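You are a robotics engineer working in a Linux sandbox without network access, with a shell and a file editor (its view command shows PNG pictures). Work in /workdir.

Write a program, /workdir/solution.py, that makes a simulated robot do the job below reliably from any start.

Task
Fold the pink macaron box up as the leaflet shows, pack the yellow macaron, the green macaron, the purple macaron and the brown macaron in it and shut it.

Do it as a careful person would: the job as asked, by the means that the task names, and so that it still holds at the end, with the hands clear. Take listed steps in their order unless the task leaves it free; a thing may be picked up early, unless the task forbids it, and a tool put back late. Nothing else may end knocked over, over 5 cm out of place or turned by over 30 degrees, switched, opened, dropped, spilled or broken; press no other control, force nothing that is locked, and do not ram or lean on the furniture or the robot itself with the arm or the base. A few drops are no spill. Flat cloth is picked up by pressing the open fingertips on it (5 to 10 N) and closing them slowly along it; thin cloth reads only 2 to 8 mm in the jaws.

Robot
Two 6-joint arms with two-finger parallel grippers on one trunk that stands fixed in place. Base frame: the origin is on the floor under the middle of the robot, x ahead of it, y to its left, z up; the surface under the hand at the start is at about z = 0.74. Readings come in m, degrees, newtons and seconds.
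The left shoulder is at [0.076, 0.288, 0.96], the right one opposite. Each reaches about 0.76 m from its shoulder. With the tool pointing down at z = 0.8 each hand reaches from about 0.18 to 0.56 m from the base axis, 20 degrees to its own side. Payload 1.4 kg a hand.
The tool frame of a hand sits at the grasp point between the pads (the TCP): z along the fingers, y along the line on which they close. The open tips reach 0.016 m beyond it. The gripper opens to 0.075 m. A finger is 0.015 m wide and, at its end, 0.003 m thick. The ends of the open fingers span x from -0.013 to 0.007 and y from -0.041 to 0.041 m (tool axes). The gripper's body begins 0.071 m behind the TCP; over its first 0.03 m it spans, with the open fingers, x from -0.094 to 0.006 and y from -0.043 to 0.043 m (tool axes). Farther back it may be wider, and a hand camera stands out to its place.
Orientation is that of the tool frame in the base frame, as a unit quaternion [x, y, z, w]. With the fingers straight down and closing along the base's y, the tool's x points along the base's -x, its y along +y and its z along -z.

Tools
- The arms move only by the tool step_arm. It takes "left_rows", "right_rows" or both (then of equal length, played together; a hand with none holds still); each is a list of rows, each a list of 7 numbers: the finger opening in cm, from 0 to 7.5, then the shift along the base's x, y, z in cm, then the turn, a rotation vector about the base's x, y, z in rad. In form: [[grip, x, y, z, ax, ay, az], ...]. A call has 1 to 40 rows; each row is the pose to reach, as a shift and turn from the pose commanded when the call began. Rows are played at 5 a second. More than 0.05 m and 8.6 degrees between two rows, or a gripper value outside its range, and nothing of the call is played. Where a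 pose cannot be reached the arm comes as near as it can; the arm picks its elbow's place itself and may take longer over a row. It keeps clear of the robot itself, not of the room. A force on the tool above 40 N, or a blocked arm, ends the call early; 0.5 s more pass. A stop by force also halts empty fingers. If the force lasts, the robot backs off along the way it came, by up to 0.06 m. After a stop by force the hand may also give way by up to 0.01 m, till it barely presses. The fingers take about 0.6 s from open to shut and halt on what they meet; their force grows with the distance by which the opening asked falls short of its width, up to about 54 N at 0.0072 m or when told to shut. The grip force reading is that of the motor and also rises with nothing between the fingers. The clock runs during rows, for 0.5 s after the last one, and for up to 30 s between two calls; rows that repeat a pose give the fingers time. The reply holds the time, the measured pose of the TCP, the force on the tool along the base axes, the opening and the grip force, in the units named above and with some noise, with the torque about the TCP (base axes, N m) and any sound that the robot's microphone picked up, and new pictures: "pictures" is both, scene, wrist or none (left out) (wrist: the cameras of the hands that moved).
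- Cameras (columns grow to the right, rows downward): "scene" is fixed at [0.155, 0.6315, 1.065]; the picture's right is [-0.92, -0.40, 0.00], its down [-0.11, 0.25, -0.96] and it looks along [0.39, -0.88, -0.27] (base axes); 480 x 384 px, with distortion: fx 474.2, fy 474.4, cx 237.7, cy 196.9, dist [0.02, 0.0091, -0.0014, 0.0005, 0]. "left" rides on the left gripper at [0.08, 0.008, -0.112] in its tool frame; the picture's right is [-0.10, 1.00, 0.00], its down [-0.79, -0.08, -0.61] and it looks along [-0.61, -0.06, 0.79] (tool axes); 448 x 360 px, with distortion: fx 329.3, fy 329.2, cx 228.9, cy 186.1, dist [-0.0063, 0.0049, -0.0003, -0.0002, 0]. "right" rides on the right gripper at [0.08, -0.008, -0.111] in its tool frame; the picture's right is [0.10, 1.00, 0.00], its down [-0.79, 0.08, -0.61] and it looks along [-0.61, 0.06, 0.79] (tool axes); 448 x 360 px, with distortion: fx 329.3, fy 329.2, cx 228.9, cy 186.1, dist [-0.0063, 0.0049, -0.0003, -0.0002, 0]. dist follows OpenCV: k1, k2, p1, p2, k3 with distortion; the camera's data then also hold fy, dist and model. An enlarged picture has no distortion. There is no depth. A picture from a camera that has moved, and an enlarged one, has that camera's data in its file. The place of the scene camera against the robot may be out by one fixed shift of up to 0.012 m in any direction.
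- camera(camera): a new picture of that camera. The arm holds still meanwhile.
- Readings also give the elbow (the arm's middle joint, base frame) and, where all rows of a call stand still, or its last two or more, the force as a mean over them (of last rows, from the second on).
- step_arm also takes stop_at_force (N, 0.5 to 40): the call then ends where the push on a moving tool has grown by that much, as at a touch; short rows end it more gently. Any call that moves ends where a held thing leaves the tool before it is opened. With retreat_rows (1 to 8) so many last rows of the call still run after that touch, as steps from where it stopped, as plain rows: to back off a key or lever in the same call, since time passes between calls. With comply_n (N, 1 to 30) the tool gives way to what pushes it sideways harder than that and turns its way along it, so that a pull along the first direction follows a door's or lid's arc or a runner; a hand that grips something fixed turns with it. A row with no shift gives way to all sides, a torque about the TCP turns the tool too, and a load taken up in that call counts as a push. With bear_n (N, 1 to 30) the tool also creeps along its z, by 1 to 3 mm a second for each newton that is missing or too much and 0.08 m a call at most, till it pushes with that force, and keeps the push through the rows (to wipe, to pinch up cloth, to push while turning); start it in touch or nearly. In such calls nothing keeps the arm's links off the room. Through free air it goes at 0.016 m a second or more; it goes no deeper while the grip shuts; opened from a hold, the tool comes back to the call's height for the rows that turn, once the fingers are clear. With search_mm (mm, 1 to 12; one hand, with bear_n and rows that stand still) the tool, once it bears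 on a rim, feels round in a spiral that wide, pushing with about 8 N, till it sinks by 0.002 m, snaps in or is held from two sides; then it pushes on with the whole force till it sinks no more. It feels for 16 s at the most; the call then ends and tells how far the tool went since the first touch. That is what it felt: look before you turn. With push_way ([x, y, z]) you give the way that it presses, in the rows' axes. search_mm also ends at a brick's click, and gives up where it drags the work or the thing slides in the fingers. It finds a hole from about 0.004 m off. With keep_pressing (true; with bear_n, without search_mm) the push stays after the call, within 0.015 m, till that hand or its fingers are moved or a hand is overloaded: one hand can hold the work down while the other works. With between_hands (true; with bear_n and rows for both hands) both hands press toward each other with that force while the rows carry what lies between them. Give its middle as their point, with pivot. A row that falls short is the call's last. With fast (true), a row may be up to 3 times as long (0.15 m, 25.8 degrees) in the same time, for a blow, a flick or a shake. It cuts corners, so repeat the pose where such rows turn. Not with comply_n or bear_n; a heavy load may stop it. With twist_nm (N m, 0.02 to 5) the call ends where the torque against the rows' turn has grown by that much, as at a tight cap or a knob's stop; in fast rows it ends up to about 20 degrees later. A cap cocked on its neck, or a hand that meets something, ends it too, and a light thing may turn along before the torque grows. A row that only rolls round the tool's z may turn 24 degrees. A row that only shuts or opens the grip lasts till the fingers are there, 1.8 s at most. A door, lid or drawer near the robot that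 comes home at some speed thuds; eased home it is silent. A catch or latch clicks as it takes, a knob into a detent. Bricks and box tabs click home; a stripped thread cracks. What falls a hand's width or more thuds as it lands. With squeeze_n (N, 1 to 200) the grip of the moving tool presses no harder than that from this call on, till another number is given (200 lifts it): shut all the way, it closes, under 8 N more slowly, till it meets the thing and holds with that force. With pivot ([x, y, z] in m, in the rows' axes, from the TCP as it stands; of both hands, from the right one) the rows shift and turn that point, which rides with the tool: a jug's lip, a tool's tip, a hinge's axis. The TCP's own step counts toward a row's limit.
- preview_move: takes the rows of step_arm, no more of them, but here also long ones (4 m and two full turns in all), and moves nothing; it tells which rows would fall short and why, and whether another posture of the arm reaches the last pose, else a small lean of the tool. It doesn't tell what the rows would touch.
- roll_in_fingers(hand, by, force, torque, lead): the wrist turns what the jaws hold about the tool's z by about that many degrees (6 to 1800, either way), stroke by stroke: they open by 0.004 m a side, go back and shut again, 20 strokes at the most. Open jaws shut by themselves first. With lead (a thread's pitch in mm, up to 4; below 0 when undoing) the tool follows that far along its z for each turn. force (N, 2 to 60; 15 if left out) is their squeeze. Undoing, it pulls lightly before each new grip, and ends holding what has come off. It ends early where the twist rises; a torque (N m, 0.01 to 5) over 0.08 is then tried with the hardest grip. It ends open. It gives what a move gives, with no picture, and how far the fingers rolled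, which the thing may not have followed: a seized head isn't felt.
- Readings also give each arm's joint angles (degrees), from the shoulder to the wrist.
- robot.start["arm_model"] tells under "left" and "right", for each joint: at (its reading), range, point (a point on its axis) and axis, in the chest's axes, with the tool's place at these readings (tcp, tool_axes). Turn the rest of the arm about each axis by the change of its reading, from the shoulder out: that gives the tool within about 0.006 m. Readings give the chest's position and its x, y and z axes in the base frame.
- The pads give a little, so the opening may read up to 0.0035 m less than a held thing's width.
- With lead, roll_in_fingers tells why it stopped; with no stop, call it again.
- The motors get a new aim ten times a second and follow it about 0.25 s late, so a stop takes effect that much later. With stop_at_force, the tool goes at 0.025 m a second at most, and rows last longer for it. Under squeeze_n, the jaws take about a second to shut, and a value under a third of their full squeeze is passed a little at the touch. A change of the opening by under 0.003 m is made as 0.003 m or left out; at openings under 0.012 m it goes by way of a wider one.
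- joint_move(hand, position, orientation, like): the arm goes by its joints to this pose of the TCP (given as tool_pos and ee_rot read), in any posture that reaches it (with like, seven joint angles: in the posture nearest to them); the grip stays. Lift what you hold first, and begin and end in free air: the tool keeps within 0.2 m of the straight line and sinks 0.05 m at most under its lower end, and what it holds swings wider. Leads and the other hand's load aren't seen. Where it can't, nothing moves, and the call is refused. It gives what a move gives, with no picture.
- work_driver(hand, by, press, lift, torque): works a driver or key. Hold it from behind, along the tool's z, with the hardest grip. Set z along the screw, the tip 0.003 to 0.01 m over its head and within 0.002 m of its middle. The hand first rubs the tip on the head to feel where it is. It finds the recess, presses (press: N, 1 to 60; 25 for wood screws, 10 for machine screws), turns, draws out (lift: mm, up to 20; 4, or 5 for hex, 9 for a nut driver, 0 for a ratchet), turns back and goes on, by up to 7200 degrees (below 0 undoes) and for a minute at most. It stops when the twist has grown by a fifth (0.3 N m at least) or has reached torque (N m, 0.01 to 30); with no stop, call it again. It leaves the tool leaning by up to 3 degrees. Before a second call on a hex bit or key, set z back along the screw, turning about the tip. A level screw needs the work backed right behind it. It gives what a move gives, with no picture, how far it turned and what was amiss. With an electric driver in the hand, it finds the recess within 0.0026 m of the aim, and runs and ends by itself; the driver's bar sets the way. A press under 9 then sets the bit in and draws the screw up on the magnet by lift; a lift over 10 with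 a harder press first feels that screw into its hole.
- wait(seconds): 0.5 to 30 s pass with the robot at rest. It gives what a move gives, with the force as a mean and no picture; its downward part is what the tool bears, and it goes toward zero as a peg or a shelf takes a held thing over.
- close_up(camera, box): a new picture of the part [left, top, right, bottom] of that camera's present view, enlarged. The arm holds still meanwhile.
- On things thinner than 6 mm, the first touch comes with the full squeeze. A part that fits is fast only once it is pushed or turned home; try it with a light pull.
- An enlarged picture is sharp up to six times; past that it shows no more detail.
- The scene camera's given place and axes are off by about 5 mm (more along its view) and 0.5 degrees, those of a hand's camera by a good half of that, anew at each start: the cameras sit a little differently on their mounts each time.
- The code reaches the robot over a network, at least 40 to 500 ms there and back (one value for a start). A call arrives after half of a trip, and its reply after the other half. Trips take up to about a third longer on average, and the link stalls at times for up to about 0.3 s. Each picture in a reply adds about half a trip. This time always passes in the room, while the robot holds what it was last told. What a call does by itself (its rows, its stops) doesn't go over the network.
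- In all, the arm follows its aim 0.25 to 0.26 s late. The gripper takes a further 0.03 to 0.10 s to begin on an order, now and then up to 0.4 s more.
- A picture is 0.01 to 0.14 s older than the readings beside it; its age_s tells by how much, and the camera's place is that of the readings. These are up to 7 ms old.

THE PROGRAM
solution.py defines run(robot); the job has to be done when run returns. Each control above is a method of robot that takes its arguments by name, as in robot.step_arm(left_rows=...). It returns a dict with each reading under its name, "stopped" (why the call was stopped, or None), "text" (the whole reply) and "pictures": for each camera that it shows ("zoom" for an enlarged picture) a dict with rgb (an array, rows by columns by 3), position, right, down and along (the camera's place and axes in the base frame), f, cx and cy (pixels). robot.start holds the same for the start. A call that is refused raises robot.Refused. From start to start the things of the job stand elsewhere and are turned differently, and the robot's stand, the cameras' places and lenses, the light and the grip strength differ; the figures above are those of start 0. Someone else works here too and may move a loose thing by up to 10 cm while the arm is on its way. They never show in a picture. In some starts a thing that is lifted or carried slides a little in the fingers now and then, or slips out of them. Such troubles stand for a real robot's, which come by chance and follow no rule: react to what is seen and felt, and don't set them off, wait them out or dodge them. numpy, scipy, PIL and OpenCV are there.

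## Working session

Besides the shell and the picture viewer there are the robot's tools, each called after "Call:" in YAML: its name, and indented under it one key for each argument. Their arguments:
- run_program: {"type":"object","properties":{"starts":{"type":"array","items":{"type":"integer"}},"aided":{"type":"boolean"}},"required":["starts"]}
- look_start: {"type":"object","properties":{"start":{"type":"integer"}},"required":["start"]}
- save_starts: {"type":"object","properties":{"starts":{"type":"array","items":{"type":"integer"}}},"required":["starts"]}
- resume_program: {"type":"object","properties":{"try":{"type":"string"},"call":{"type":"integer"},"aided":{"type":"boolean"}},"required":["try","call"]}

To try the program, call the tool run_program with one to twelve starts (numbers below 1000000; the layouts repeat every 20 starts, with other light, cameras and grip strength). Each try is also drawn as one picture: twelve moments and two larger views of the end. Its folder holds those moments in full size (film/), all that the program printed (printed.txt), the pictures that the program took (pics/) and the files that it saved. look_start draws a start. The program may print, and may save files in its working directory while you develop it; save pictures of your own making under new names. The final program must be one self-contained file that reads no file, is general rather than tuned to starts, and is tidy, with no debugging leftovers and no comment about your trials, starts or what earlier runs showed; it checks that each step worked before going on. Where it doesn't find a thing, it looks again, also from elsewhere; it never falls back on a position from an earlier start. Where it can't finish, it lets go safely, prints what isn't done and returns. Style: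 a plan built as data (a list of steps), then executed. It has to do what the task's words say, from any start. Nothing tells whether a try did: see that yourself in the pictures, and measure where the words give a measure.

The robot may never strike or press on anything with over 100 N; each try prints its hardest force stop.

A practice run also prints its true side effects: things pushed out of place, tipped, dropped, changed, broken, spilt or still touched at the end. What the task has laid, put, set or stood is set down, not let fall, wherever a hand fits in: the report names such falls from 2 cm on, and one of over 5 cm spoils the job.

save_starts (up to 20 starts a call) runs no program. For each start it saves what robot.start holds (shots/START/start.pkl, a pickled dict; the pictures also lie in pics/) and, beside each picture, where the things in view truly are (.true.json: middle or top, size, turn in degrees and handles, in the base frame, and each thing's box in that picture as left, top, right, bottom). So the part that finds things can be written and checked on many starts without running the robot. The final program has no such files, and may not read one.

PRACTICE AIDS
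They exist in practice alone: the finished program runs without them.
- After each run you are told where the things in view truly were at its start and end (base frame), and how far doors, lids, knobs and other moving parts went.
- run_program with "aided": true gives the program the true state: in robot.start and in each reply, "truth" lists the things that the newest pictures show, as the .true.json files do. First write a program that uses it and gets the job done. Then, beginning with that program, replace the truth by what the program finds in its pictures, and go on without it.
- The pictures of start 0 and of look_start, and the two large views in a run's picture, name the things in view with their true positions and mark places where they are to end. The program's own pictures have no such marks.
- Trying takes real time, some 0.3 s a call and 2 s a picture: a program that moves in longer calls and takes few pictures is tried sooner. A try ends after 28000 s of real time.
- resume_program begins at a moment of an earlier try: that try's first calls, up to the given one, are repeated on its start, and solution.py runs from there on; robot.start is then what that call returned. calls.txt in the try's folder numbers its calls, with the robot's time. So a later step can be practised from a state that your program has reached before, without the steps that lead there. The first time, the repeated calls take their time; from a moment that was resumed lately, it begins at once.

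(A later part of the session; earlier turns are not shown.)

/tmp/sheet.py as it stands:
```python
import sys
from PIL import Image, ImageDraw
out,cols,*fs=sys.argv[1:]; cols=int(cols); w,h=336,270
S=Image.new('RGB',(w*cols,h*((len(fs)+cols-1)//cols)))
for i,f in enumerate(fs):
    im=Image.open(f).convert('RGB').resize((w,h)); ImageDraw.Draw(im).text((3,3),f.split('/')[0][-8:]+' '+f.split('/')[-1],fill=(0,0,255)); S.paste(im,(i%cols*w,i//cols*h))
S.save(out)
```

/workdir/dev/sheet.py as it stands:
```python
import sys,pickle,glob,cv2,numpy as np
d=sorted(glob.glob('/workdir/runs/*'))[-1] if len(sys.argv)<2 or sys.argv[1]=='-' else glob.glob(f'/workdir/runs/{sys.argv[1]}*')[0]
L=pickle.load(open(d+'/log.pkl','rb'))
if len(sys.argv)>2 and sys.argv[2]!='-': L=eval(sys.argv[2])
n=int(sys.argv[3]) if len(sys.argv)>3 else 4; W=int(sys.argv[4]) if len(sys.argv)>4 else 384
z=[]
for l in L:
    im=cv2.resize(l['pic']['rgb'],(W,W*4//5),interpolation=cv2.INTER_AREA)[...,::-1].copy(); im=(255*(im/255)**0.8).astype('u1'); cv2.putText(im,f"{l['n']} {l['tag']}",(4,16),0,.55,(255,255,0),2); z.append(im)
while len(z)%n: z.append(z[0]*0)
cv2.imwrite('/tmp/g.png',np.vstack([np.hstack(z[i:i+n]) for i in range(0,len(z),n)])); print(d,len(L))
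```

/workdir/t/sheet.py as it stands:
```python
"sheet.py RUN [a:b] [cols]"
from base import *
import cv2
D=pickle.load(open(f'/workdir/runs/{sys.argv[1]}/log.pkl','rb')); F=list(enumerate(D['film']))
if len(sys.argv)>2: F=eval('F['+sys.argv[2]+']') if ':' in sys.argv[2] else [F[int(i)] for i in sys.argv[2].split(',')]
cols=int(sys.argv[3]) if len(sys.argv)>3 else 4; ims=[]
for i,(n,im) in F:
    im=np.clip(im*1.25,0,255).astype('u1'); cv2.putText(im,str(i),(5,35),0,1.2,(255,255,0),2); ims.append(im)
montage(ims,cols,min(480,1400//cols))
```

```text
truly, at the start (base frame, m): pink macaron box middle [0.342, -0.054, 0.741], turned -162.0 degrees; macaron middle [0.543, 0.09, 0.757], turned 91.0 degrees; pink macaron box inside top [0.343, -0.055, 0.743], turned -162.0 degrees; macaron middle [0.544, 0.01, 0.757], turned 131.0 degrees; macaron middle [0.544, -0.07, 0.757], turned 171.0 degrees; macaron middle [0.545, -0.15, 0.757], turned -149.0 degrees; pink macaron box inner wall middle [0.295, 0.094, 0.741], turned to 0.0 degrees (shut 90.0, open 0.0); pink macaron box wall top middle [0.303, 0.068, 0.741], turned to -0.0 degrees (shut 90.0, open 0.0); pink macaron box front wall middle [0.312, 0.042, 0.741], turned to -0.0 degrees (shut 90.0, open 0.0); pink macaron box left front ear middle [0.402, 0.073, 0.741], turned to -0.0 degrees (shut 90.0, open 0.0); pink macaron box right back ear middle [0.282, -0.178, 0.741], turned to 0.0 degrees (shut 90.0, open 0.0); pink macaron box right front ear middle [0.22, 0.015, 0.741], turned to -0.0 degrees (shut 90.0, open 0.0); pink macaron box back wall middle [0.373, -0.15, 0.741], turned to -0.0 degrees (shut 90.0, open 0.0); pink macaron box right side middle [0.251, -0.083, 0.741], turned to -0.0 degrees (shut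 90.0, open 0.0); pink macaron box right lid wing middle [0.322, -0.269, 0.741], turned to 0.0 degrees (shut 90.0, open 0.0); pink macaron box left side middle [0.434, -0.024, 0.741], turned to -0.0 degrees (shut 90.0, open 0.0)
truly, at the end (base frame, m): pink macaron box middle [0.345, 0.068, 0.741], turned 180.0 degrees; pink macaron box inside top [0.345, 0.066, 0.743], turned 180.0 degrees; pink macaron box wall top middle [0.346, 0.141, 0.789], turned to 90.7 degrees (shut 90.0, open 0.0); pink macaron box front wall middle [0.346, 0.145, 0.766], turned to 89.4 degrees (shut 90.0, open 0.0); pink macaron box inner wall middle [0.346, 0.138, 0.766], turned to 88.4 degrees (shut 90.0, open 0.0); pink macaron box lid flap middle [0.346, 0.133, 0.763], turned to 84.6 degrees (shut 90.0, open 0.0); pink macaron box lid middle [0.345, 0.061, 0.786], turned to 95.1 degrees (shut 90.0, open 0.0); pink macaron box right side middle [0.274, 0.068, 0.766], turned to 90.3 degrees (shut 90.0, open 0.0); pink macaron box right lid wing middle [0.28, 0.064, 0.768], turned to 95.7 degrees (shut 90.0, open 0.0); pink macaron box left lid wing middle [0.41, 0.062, 0.768], turned to 96.3 degrees (shut 90.0, open 0.0); pink macaron box left side middle [0.417, 0.067, 0.766], turned to 89.8 degrees (shut 90.0, open 0.0); pink macaron box back wall middle [0.344, -0.01, 0.766], turned to 87.6 degrees (shut 90.0, open 0.0); pink macaron box right back ear middle [0.3, -0.005, 0.765], turned to 89.4 degrees (shut 90.0, open 0.0); ribbed ring middle [0.425, 0.345, 0.747], turned -90.0 degrees; roller handle middle [0.52, 0.345, 0.767], turned -90.0 degrees; long plate middle [0.544, -0.03, 0.743], turned -89.0 degrees
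truly, parts that move: pink macaron box inner wall turns from 90 (shut) to 0 (open) degrees: 0 at the start, -3.4 to 110.7 on the way, 88.4 at the end; pink macaron box wall top turns from 90 (shut) to 0 (open) degrees: -0 at the start, -0 to 98.1 on the way, 90.7 at the end; pink macaron box front wall turns from 90 (shut) to 0 (open) degrees: -0 at the start, -0.1 to 90.5 on the way, 89.4 at the end; pink macaron box left front ear turns from 90 (shut) to 0 (open) degrees: -0 at the start, -77.1 to 166.5 on the way, 89.6 at the end; pink macaron box right back ear turns from 90 (shut) to 0 (open) degrees: 0 at the start, -77.6 to 168.2 on the way, 89.4 at the end; pink macaron box right front ear turns from 90 (shut) to 0 (open) degrees: -0 at the start, -77.7 to 166 on the way, 89.6 at the end; pink macaron box back wall turns from 90 (shut) to 0 (open) degrees: -0 at the start, -1.3 to 90.5 on the way, 87.6 at the end; pink macaron box right side turns from 90 (shut) to 0 (open) degrees: -0 at the start, -0 to 160.8 on the way, 90.3 at the end
The box is folded, packed and shut.

start 121: the program ran to its end; ended at 1765 s after 896 calls; force stops 0; side effects: none; picture: runs/107_start121/film.png
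truly, at the start (base frame, m): pink macaron box middle [0.269, -0.062, 0.741], turned 170.0 degrees; macaron middle [0.442, 0.027, 0.757], turned 91.0 degrees; pink macaron box inside top [0.268, -0.064, 0.743], turned 170.0 degrees; macaron middle [0.444, -0.053, 0.757], turned 131.0 degrees; macaron middle [0.445, -0.133, 0.757], turned 171.0 degrees; macaron middle [0.446, -0.213, 0.757], turned -149.0 degrees; pink macaron box inner wall middle [0.297, 0.09, 0.741], turned to 0.0 degrees (shut 90.0, open 0.0); pink macaron box wall top middle [0.292, 0.064, 0.741], turned to -0.0 degrees (shut 90.0, open 0.0); pink macaron box front wall middle [0.287, 0.037, 0.741], turned to -0.0 degrees (shut 90.0, open 0.0); pink macaron box left front ear middle [0.381, 0.021, 0.741], turned to -0.0 degrees (shut 90.0, open 0.0); pink macaron box left lid wing middle [0.317, -0.274, 0.741], turned to 0.0 degrees (shut 90.0, open 0.0); pink macaron box right front ear middle [0.193, 0.055, 0.741], turned to -0.0 degrees (shut 90.0, open 0.0); pink macaron box left back ear middle [0.345, -0.178, 0.741], turned to 0.0 degrees (shut 90.0, open 0.0); pink macaron box lid middle [0.234, -0.256, 0.741], turned to 0.0 degrees (shut 90.0, open 0.0); pink macaron box back wall middle [0.251, -0.162, 0.741], turned to -0.0 degrees (shut 90.0, open 0.0); pink macaron box left side middle [0.363, -0.08, 0.741], turned to -0.0 degrees (shut 90.0, open 0.0)
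truly, at the end (base frame, m): pink macaron box middle [0.321, 0.075, 0.741], turned 179.0 degrees; pink macaron box inside top [0.321, 0.073, 0.743], turned 179.0 degrees; pink macaron box wall top middle [0.322, 0.148, 0.789], turned to 90.9 degrees (shut 90.0, open 0.0); pink macaron box front wall middle [0.323, 0.152, 0.766], turned to 89.4 degrees (shut 90.0, open 0.0); pink macaron box right front ear middle [0.28, 0.149, 0.766], turned to 89.6 degrees (shut 90.0, open 0.0); pink macaron box inner wall middle [0.322, 0.145, 0.766], turned to 88.3 degrees (shut 90.0, open 0.0); pink macaron box lid flap middle [0.322, 0.14, 0.763], turned to 84.6 degrees (shut 90.0, open 0.0); pink macaron box lid middle [0.321, 0.068, 0.786], turned to 95.1 degrees (shut 90.0, open 0.0); ribbed ring middle [0.325, 0.295, 0.747], turned -90.0 degrees; pink macaron box right lid wing middle [0.257, 0.071, 0.768], turned to 97.3 degrees (shut 90.0, open 0.0); pink macaron box right side middle [0.25, 0.076, 0.766], turned to 90.0 degrees (shut 90.0, open 0.0); beaded ring middle [0.23, 0.295, 0.745], turned -90.0 degrees; pink macaron box left lid wing middle [0.386, 0.069, 0.768], turned to 97.7 degrees (shut 90.0, open 0.0); pink macaron box left side middle [0.393, 0.074, 0.766], turned to 89.7 degrees (shut 90.0, open 0.0); roller handle middle [0.42, 0.295, 0.767], turned -90.0 degrees; pink macaron box back wall middle [0.32, -0.003, 0.766], turned to 87.6 degrees (shut 90.0, open 0.0)
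truly, parts that move: pink macaron box inner wall turns from 90 (shut) to 0 (open) degrees: 0 at the start, -4.9 to 110.8 on the way, 88.3 at the end; pink macaron box wall top turns from 90 (shut) to 0 (open) degrees: -0 at the start, -0 to 110.9 on the way, 90.9 at the end; pink macaron box front wall turns from 90 (shut) to 0 (open) degrees: -0 at the start, -0.1 to 90.5 on the way, 89.4 at the end; pink macaron box left front ear turns from 90 (shut) to 0 (open) degrees: -0 at the start, -64.6 to 166.1 on the way, 89.6 at the end; pink macaron box left lid wing turns from 90 (shut) to 0 (open) degrees: 0 at the start, -0.7 to 172 on the way, 97.7 at the end; pink macaron box right front ear turns from 90 (shut) to 0 (open) degrees: -0 at the start, -77.6 to 166.4 on the way, 89.6 at the end; pink macaron box left back ear turns from 90 (shut) to 0 (open) degrees: 0 at the start, -69.9 to 167.9 on the way, 89.4 at the end; pink macaron box lid turns from 90 (shut) to 0 (open) degrees: 0 at the start, -1.7 to 95.1 on the way, 95.1 at the end
fold the far side up: a pose was out of reach
The box is folded, packed and shut.

start 129: the program ran to its end; ended at 1345 s after 749 calls; force stops 0; side effects: none; picture: runs/107_start129/film.png
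truly, at the start (base frame, m): pink macaron box middle [0.317, -0.06, 0.741], turned 179.0 degrees; macaron middle [0.495, 0.09, 0.757], turned 90.0 degrees; pink macaron box inside top [0.317, -0.062, 0.743], turned 179.0 degrees; macaron middle [0.495, 0.01, 0.757], turned 130.0 degrees; macaron middle [0.495, -0.07, 0.757], turned 170.0 degrees; macaron middle [0.496, -0.15, 0.757], turned -150.0 degrees; pink macaron box inner wall middle [0.319, 0.095, 0.741], turned to -0.0 degrees (shut 90.0, open 0.0); pink macaron box back wall middle [0.316, -0.161, 0.741], turned to -0.0 degrees (shut 90.0, open 0.0); pink macaron box wall top middle [0.319, 0.068, 0.741], turned to -0.0 degrees (shut 90.0, open 0.0); pink macaron box front wall middle [0.318, 0.041, 0.741], turned to -0.0 degrees (shut 90.0, open 0.0); pink macaron box right back ear middle [0.221, -0.159, 0.741], turned to 0.0 degrees (shut 90.0, open 0.0); pink macaron box left back ear middle [0.411, -0.161, 0.741], turned to 0.0 degrees (shut 90.0, open 0.0); pink macaron box right front ear middle [0.223, 0.044, 0.741], turned to -0.0 degrees (shut 90.0, open 0.0); pink macaron box right side middle [0.222, -0.059, 0.741], turned to -0.0 degrees (shut 90.0, open 0.0); pink macaron box left front ear middle [0.414, 0.041, 0.741], turned to -0.0 degrees (shut 90.0, open 0.0); pink macaron box lid middle [0.315, -0.256, 0.741], turned to -0.0 degrees (shut 90.0, open 0.0)
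truly, at the end (base frame, m): pink macaron box middle [0.337, 0.071, 0.741], turned -179.0 degrees; pink macaron box inside top [0.337, 0.069, 0.743], turned -179.0 degrees; pink macaron box wall top middle [0.336, 0.145, 0.789], turned to 92.3 degrees (shut 90.0, open 0.0); pink macaron box front wall middle [0.336, 0.148, 0.766], turned to 89.4 degrees (shut 90.0, open 0.0); pink macaron box right front ear middle [0.294, 0.144, 0.766], turned to 89.6 degrees (shut 90.0, open 0.0); pink macaron box inner wall middle [0.336, 0.141, 0.765], turned to 86.9 degrees (shut 90.0, open 0.0); pink macaron box lid flap middle [0.336, 0.136, 0.764], turned to 84.7 degrees (shut 90.0, open 0.0); pink macaron box lid middle [0.337, 0.064, 0.786], turned to 95.0 degrees (shut 90.0, open 0.0); pink macaron box right lid wing middle [0.272, 0.065, 0.768], turned to 95.9 degrees (shut 90.0, open 0.0); pink macaron box right side middle [0.266, 0.07, 0.766], turned to 89.7 degrees (shut 90.0, open 0.0); pink macaron box left lid wing middle [0.403, 0.067, 0.768], turned to 95.6 degrees (shut 90.0, open 0.0); pink macaron box left side middle [0.409, 0.072, 0.766], turned to 89.8 degrees (shut 90.0, open 0.0); pink macaron box back wall middle [0.338, -0.007, 0.766], turned to 87.6 degrees (shut 90.0, open 0.0); pink macaron box right back ear middle [0.294, -0.003, 0.766], turned to 89.4 degrees (shut 90.0, open 0.0); beaded ring middle [0.28, 0.395, 0.745], turned -90.0 degrees; long plate middle [0.497, -0.029, 0.743], turned -89.0 degrees
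truly, parts that move: pink macaron box inner wall turns from 90 (shut) to 0 (open) degrees: -0 at the start, -4.4 to 110.5 on the way, 86.9 at the end; pink macaron box back wall turns from 90 (shut) to 0 (open) degrees: -0 at the start, -1.4 to 90.5 on the way, 87.6 at the end; pink macaron box wall top turns from 90 (shut) to 0 (open) degrees: -0 at the start, -0 to 111.7 on the way, 92.3 at the end; pink macaron box front wall turns from 90 (shut) to 0 (open) degrees: -0 at the start, -0.1 to 90.5 on the way, 89.4 at the end; pink macaron box right back ear turns from 90 (shut) to 0 (open) degrees: 0 at the start, -77.6 to 169.3 on the way, 89.4 at the end; pink macaron box left back ear turns from 90 (shut) to 0 (open) degrees: 0 at the start, -77.4 to 166.8 on the way, 89.4 at the end; pink macaron box right front ear turns from 90 (shut) to 0 (open) degrees: -0 at the start, -77.7 to 166.6 on the way, 89.6 at the end; pink macaron box right side turns from 90 (shut) to 0 (open) degrees: -0 at the start, -0 to 160.8 on the way, 89.7 at the end
The box is folded, packed and shut.

start 136: the program ran to its end; ended at 1556 s after 915 calls; force stops 0; side effects: none; picture: runs/107_start136/film.png
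truly, at the start (base frame, m): pink macaron box middle [0.229, 0.154, 0.741], turned -175.0 degrees; macaron middle [0.444, 0.177, 0.757], turned 86.0 degrees; pink macaron box inside top [0.229, 0.152, 0.743], turned -175.0 degrees; macaron middle [0.439, 0.098, 0.757], turned 126.0 degrees; macaron middle [0.434, 0.018, 0.757], turned 166.0 degrees; macaron middle [0.428, -0.062, 0.757], turned -154.0 degrees; pink macaron box left front ear middle [0.316, 0.264, 0.741], turned to -0.0 degrees (shut 90.0, open 0.0); pink macaron box left side middle [0.324, 0.162, 0.741], turned to -0.0 degrees (shut 90.0, open 0.0); pink macaron box front wall middle [0.221, 0.254, 0.741], turned to -0.0 degrees (shut 90.0, open 0.0); roller handle middle [0.42, 0.445, 0.767], turned -90.0 degrees; pink macaron box wall top middle [0.218, 0.281, 0.741], turned to -0.0 degrees (shut 90.0, open 0.0); pink macaron box inner wall middle [0.216, 0.308, 0.741], turned to 0.0 degrees (shut 90.0, open 0.0); ribbed ring middle [0.325, 0.445, 0.747], turned -90.0 degrees; pink macaron box left back ear middle [0.332, 0.062, 0.741], turned to 0.0 degrees (shut 90.0, open 0.0); long plate middle [0.436, 0.058, 0.743], turned -94.0 degrees; pink macaron box back wall middle [0.237, 0.053, 0.741], turned to -0.0 degrees (shut 90.0, open 0.0)
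truly, at the end (base frame, m): pink macaron box middle [0.315, 0.075, 0.741], turned 180.0 degrees; pink macaron box inside top [0.315, 0.074, 0.743], turned 180.0 degrees; pink macaron box wall top middle [0.315, 0.149, 0.789], turned to 91.5 degrees (shut 90.0, open 0.0); pink macaron box front wall middle [0.315, 0.152, 0.766], turned to 89.4 degrees (shut 90.0, open 0.0); pink macaron box right front ear middle [0.273, 0.149, 0.766], turned to 89.6 degrees (shut 90.0, open 0.0); pink macaron box inner wall middle [0.315, 0.145, 0.766], turned to 87.7 degrees (shut 90.0, open 0.0); pink macaron box lid flap middle [0.315, 0.14, 0.763], turned to 84.6 degrees (shut 90.0, open 0.0); pink macaron box lid middle [0.315, 0.068, 0.786], turned to 95.1 degrees (shut 90.0, open 0.0); pink macaron box right side middle [0.243, 0.076, 0.766], turned to 89.7 degrees (shut 90.0, open 0.0); pink macaron box right lid wing middle [0.249, 0.071, 0.768], turned to 93.5 degrees (shut 90.0, open 0.0); pink macaron box left lid wing middle [0.381, 0.07, 0.768], turned to 93.7 degrees (shut 90.0, open 0.0); pink macaron box left side middle [0.386, 0.075, 0.766], turned to 89.7 degrees (shut 90.0, open 0.0); pink macaron box back wall middle [0.314, -0.002, 0.766], turned to 87.6 degrees (shut 90.0, open 0.0); pink macaron box right back ear middle [0.27, 0.002, 0.766], turned to 89.4 degrees (shut 90.0, open 0.0); long plate middle [0.459, 0.056, 0.743], turned -91.0 degrees; ribbed ring middle [0.325, 0.445, 0.747], turned -90.0 degrees
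truly, parts that move: pink macaron box left front ear turns from 90 (shut) to 0 (open) degrees: -0 at the start, -78 to 164.5 on the way, 89.6 at the end; pink macaron box left side turns from 90 (shut) to 0 (open) degrees: -0 at the start, -0 to 161 on the way, 89.7 at the end; pink macaron box front wall turns from 90 (shut) to 0 (open) degrees: -0 at the start, -0.1 to 90.5 on the way, 89.4 at the end; pink macaron box wall top turns from 90 (shut) to 0 (open) degrees: -0 at the start, -0 to 107.6 on the way, 91.5 at the end; pink macaron box inner wall turns from 90 (shut) to 0 (open) degrees: 0 at the start, -1.5 to 109.6 on the way, 87.7 at the end; pink macaron box left back ear turns from 90 (shut) to 0 (open) degrees: 0 at the start, -78 to 167.3 on the way, 89.4 at the end; pink macaron box back wall turns from 90 (shut) to 0 (open) degrees: -0 at the start, -1.4 to 90.5 on the way, 87.6 at the end; pink macaron box lid flap turns from 90 (shut) to 0 (open) degrees: 0 at the start, -13.3 to 131.6 on the way, 84.6 at the end
The box is folded, packed and shut.
```

```bash
cd /workdir/runs; python3 /tmp/sheet.py /tmp/b.png 4 $(for d in 107_start1??; do echo $d/pics/$(ls $d/pics | grep png | sort -n | tail -5 | head -1); done)
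python3 /tmp/sheet.py /tmp/c.png 4 $(for d in 107_start1??; do echo $d/pics/$(ls $d/pics | grep png | sort -n | tail -2 | head -1); done)
python3 /tmp/sheet.py /tmp/a.png 4 $(for f in $(ls 107_start114/pics | grep png | sort -n | tail -24 | head -20); do echo 107_start114/pics/$f; done)
```

```text
(no output)
```

View /tmp/b.png

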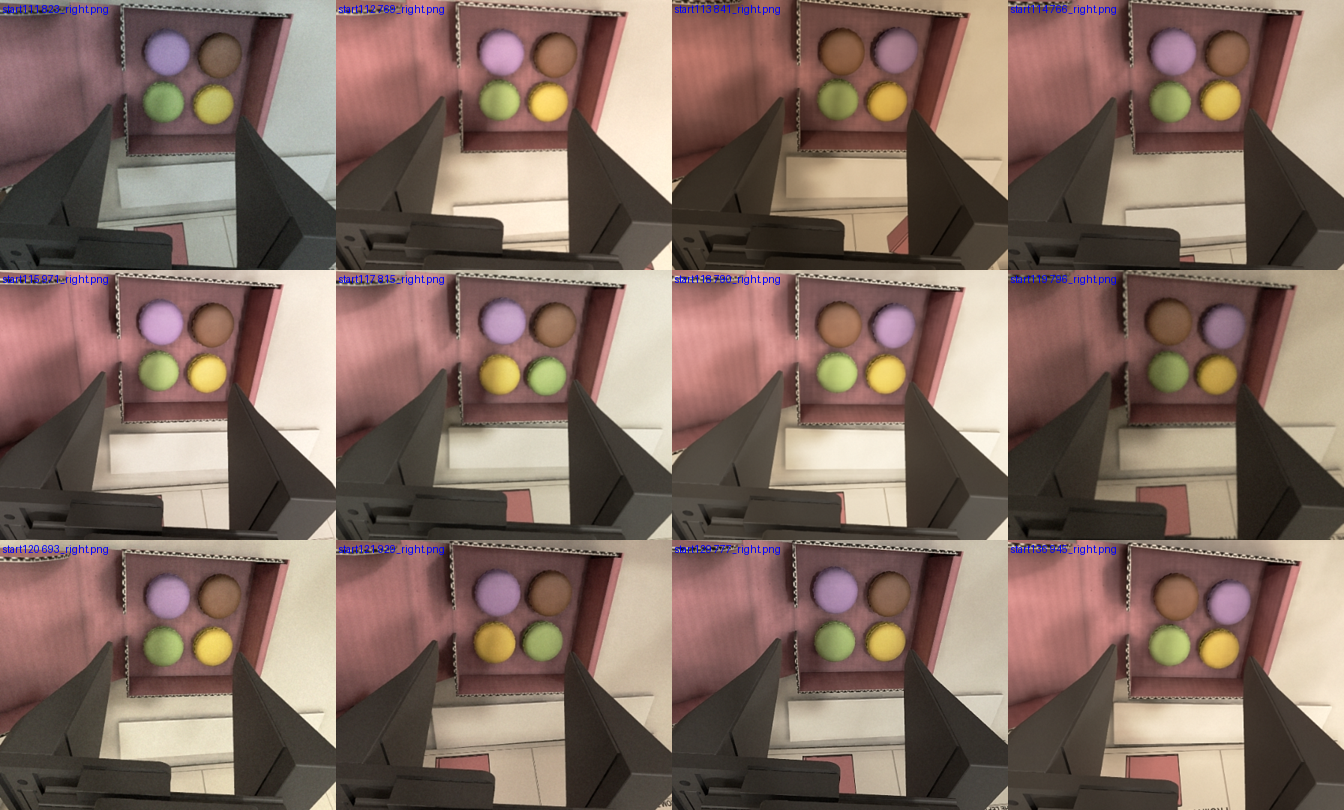

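View /tmp/c.png

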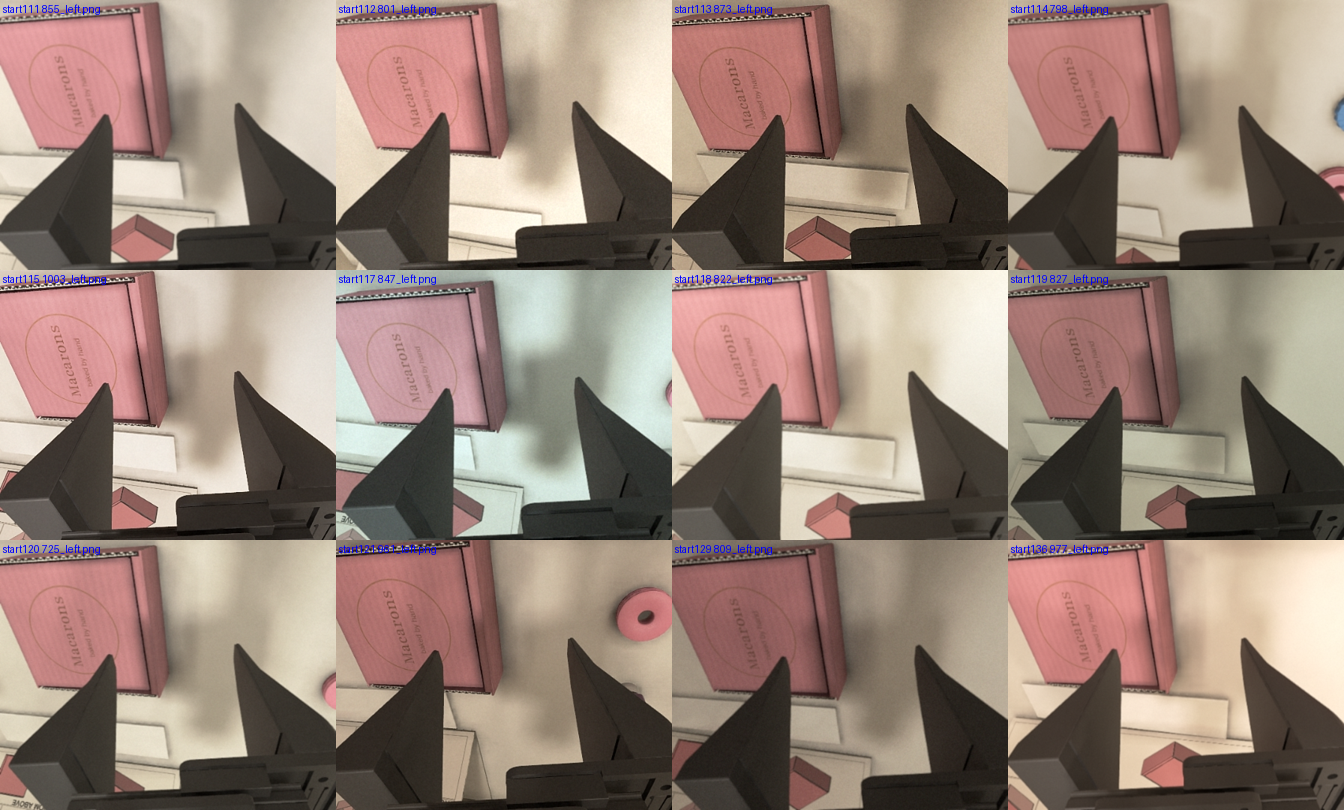

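View /tmp/a.png

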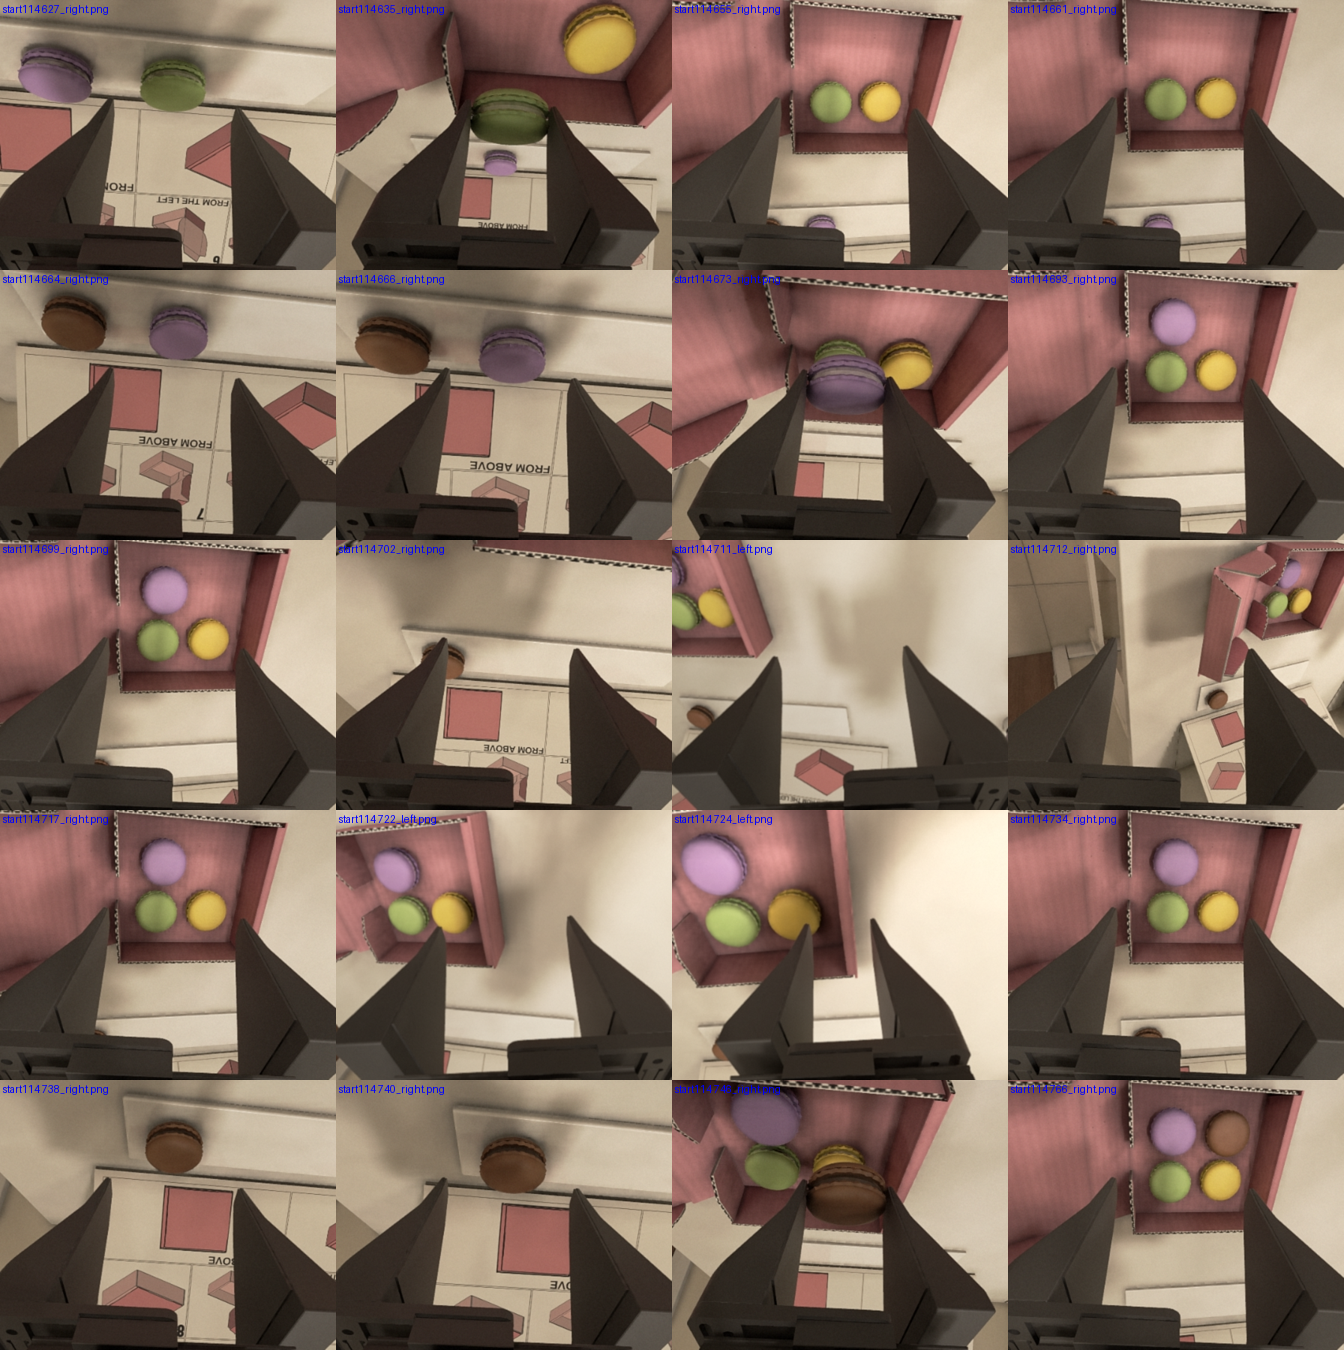

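Call:
save_starts:
  starts: [114]

```text
shots/114: start.pkl, pics/000_scene.true.json, pics/000_right.true.json, pics/000_left.true.json
```

```bash
cd /workdir; ls runs/107_start114/pics | sort -n | head -48 | grep png | tr '\n' ' '; cat runs/107_start114/pics/$(ls runs/107_start114/pics | sort -n | grep json | sed -n 5p); head -30 t/cal2.py
```

```text
000_left.png 000_right.png 000_scene.png 004_left.png 007_left.png 009_left.png 012_left.png 014_left.png 016_left.png 019_left.png 021_left.png 024_left.png 026_left.png 031_right.png 033_right.png 035_right.png 038_right.png 040_right.png 042_right.png 045_right.png 047_right.png 050_right.png 052_right.png 086_left.png {"position": [0.2319, 0.2867, 0.9266], "right": [0.0219, 0.6336, -0.7733], "down": [0.8762, 0.3603, 0.3199], "along": [0.4813, -0.6847, -0.5473], "f": 329.3, "cx": 228.9, "cy": 186.1, "fy": 329.2, "dist": [-0.0063, 0.0049, -0.0003, -0.0002, 0], "model": "radial", "age_s": 0.014}"cal2.py RUN [n] : redo the survey offline"
from base import *
import time,cv2
S=load(); 
run=sys.argv[1]; D=pickle.load(open(f'/workdir/runs/{run}/log.pkl','rb'))
job=S.Job(types.SimpleNamespace(start=D['start']))
off=int(sys.argv[2]) if len(sys.argv)>2 else 0
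P=D['pics'][off:off+10]; print([p['arm'] for p in D['pics'][:60:10]])
a=job.left if P[0]['arm']=='left' else job.right
a.white=S.white_of(P[:5]); print(a.white.round(2).tolist())
views=[S.View(a,p) for p in P]
si=S.Sighting.__init__; fi=S.Fit.__init__; last=[None]
def f(self,*a,**k): fi(self,*a,**k); last[0]=self
S.Fit.__init__=f
fits={}
def g(self,view,state,reach):
    si(self,view,state,reach); F=last[0]; fits[views.index(view)]=F; print('  view',views.index(view),reach,F.count,'%.2f'%F.share,self.good,np.array([F.state[k] for k in S.POSE_SPREADS]))
S.Sighting.__init__=g
ad=S.adjust
def adj(s,st):
    r=ad(s,st); print('     adjust',np.array(list(r[0].values())),r[1]); return r
S.adjust=adj
ag,state=S.calibrate(views); print(len(ag),state,a.errors)
def draw(v,state):
    im=v.picture['rgb'].copy(); names,local,px,nm=v.outline(S.panel_frames(state,S.box_frame(state))); ed,found,hid=v.edges(px,nm,3)
    for p,f,h in zip(px,found,hid): cv2.circle(im,tuple(np.round(p).astype(int).tolist()),1,(0,255,0) if f else (0,0,255) if h else (255,0,0),-1)
    return im
montage([draw(v,fits[i].state) for i,v in enumerate(views)],4,400)
```

```bash
cd /workdir; ls -la solution.py; wc -l solution.py; python3 -m py_compile solution.py && echo compiles; ls runs | tail -15; grep -n -i -E "open\(|pickle|imwrite|imread|np\.save|np\.load|truth|debug|trial|start [0-9]" solution.py | head -20; ls runs/107_start114; for d in runs/107_start*; do echo "== $d"; cat $d/printed.txt | tail -4; done
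```

```text
-rw-r--r-- 1 agent agent 86106 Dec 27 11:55 solution.py
1890 solution.py
compiles
104_start109
105_start101
106_start101
107_start111
107_start112
107_start113
107_start114
107_start115
107_start117
107_start118
107_start119
107_start120
107_start121
107_start129
107_start136
calls.txt
film
film.png
pics
printed.txt
solution.py
== runs/107_start111
fold the far side up: a pose was out of reach
The box is folded, packed and shut.
== runs/107_start112
The box is folded, packed and shut.
== runs/107_start113
The box is folded, packed and shut.
== runs/107_start114
pack the brown macaron: the brown macaron is not where it was
The box is folded, packed and shut.
== runs/107_start115
The box is folded, packed and shut.
== runs/107_start117
The box is folded, packed and shut.
== runs/107_start118
The box is folded, packed and shut.
== runs/107_start119
The box is folded, packed and shut.
== runs/107_start120
The box is folded, packed and shut.
== runs/107_start121
fold the far side up: a pose was out of reach
The box is folded, packed and shut.
== runs/107_start129
The box is folded, packed and shut.
== runs/107_start136
The box is folded, packed and shut.
```

```bash
cd /workdir; for d in runs/107_start*; do cmp -s $d/solution.py solution.py && echo "$d same" || echo "$d DIFFERENT"; done; head -30 solution.py; grep -n -E "^def run|^PLAN|^def plan|^def make_plan" solution.py; tail -90 solution.py
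```

```text
runs/107_start111 same
runs/107_start112 same
runs/107_start113 same
runs/107_start114 same
runs/107_start115 same
runs/107_start117 same
runs/107_start118 same
runs/107_start119 same
runs/107_start120 same
runs/107_start121 same
runs/107_start129 same
runs/107_start136 same
"""Folds the pink macaron box, packs the four macarons and shuts it.

Lengths are in mm and angles in degrees; joint angles alone are in radians.
The world frame is the robot's base frame, raised to the table's top.
The box frame (u, v, z) lies under the middle of the box's floor: u points away
from the robot, v toward the front wall. A frame is a pair (origin, axes).
"""
import re
from collections import namedtuple
from contextlib import suppress
from functools import partial
from itertools import product

import cv2
import numpy as np
from scipy.ndimage import map_coordinates
from scipy.optimize import least_squares
from scipy.spatial.transform import Rotation

X, Y, Z = np.eye(3)
ORIGIN = np.zeros(3)
WORLD = (ORIGIN, np.eye(3))
DOWN = np.diag([-1., 1., -1.])
TABLE = 740.


class Trouble(Exception):
    """A step did not go as it should."""


1882:def run(robot):
    return 'click' in job.hands.heard and 255 < job.angle(*FRONT) < 285


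def shut(job):
    return job.angle('back') > 82 and job.angle('back', 'lid') > 175


def tray_steps():
    for side in SIDES:
        yield Step(f'fold the {side} side up', partial(fold_side, side=side),
                   partial(look_along, hand='right', scans=[side_choices(side)]), stands([side], 85), 7)
    for side, end in (('near', 'back'), ('far', 'back'), ('far', 'front'), ('near', 'front')):
        ear = f'{side} {end} ear'
        yield Step(f'fold the {ear} in', partial(fold_ear, side=side, end=end),
                   partial(look_along, hand='left' if end == 'front' else 'right', scans=[grid({ear: (-40, 110)})]),
                   stands([ear], 65), 4)
    look_at_strip = partial(look_at_front, scans=[STRIP_CHOICES])
    yield Step('raise the front wall', raise_front, look_at_strip, stands(FRONT, 35), 6)
    yield Step('crease the top of the front wall', crease_ridge, look_at_strip, stands(['ridge', 'inner'], 42))
    for side in SIDES:
        yield Step(f'set the {side} side upright', partial(square_side, side=side),
                   partial(look_along, hand='left', scans=[grid({side: (75, 95)})]), stands([side], 84), 3,
                   stands([side], 0, 87))
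    yield Step('roll the inner wall into its slots', roll_front, look_at_wall, latched, 5)
    yield Step('seat the front wall', seat_front, look_at_wall, stands(FRONT, 255, 285), 2)


def lid_steps():
    look_at_back = partial(look_at_raised_lid, scans=[LID_CHOICES])
    yield Step('raise the back wall', raise_back, look_at_back, stands(['back'], 26), 4)
    for side in SIDES:
        wing = f'{side} wing'
        yield Step(f'bend the {wing} of the lid', partial(bend_wing, side=side),
                   partial(look_at_raised_lid, scans=[grid({wing: (0, 90)})]), stands([wing], 50), 4)
    yield Step('bend the tuck flap', bend_flap,
               partial(look_at_raised_lid, scans=[LID_CHOICES, grid(dict(flap=(0, 90)))]), stands(['flap'], 55), 4)
    for side in SIDES:
        wing = f'{side} wing'
        yield Step(f'crease the {wing}', partial(press_wing, side=side),
                   partial(look_at_flat_lid, scans=[PINNED_CHOICES, grid({wing: (0, 110)})]), stands([wing], 88), 4)
    yield Step('let the lid go', unpin_lid, partial(look_from_both_sides, pose=BEHIND, scans=[LID_CHOICES]),
               stands(FRONT, 255, 285), 2)
    yield Step('raise the back wall again', raise_back, look_at_back, stands(['back'], 26), 4)
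    yield Step('seat the front wall again', seat_front, look_at_wall, stands(FRONT, 255, 285), 2)


def build_plan():
    plan = [Step('find the blank and the macarons', survey, lambda job: None, lambda job: bool(job.box)),
            Step('make room to fold', nudge_plate, look_at_plate, lambda job: job.plate > 408, 2,
                 lambda job: job.plate < NARROW),
            *tray_steps(), *lid_steps()]
    plan += [Step(f'pack the {colour} macaron', partial(pack_macaron, colour=colour), look_inside,
                  lambda job, colour=colour: colour in job.packed, 5) for colour in MACARONS]
    look_at_lid = partial(look_from_both_sides, pose=ASIDE, scans=[SHUT_CHOICES])
    plan += [Step('shut the lid', shut_lid, look_at_lid, stands(['back', 'lid'], 130, 200), 4),
             Step('press the lid home', press_lid, look_at_lid, shut, 3, lambda job: not shut(job))]
    return plan


def attempt(job, name, action):
    """Says whether an action went through; after a trouble, the hands are drawn back."""
    try:
        action(job)
        return True
    except Trouble as trouble:
        print(f'{name}: {trouble}')
        withdraw(job)
        return False


def perform(job, step):
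    """Tries a step till its check holds; says whether it does."""
    if not step.needed(job):
        return True
    for _ in range(step.tries):
        attempt(job, step.name, step.act)
        if any(attempt(job, step.name, step.look) for _ in range(2)) and step.check(job):
            return True
    return False


def run(robot):
    job, plan = Job(robot), build_plan()
    for number, step in enumerate(plan):
        if not perform(job, step):
            attempt(job, 'put the macaron back', put_back)
            withdraw(job)
            print('Not done: ' + '; '.join(step.name for step in plan[number:]))
            return
    print('The box is folded, packed and shut.')
```

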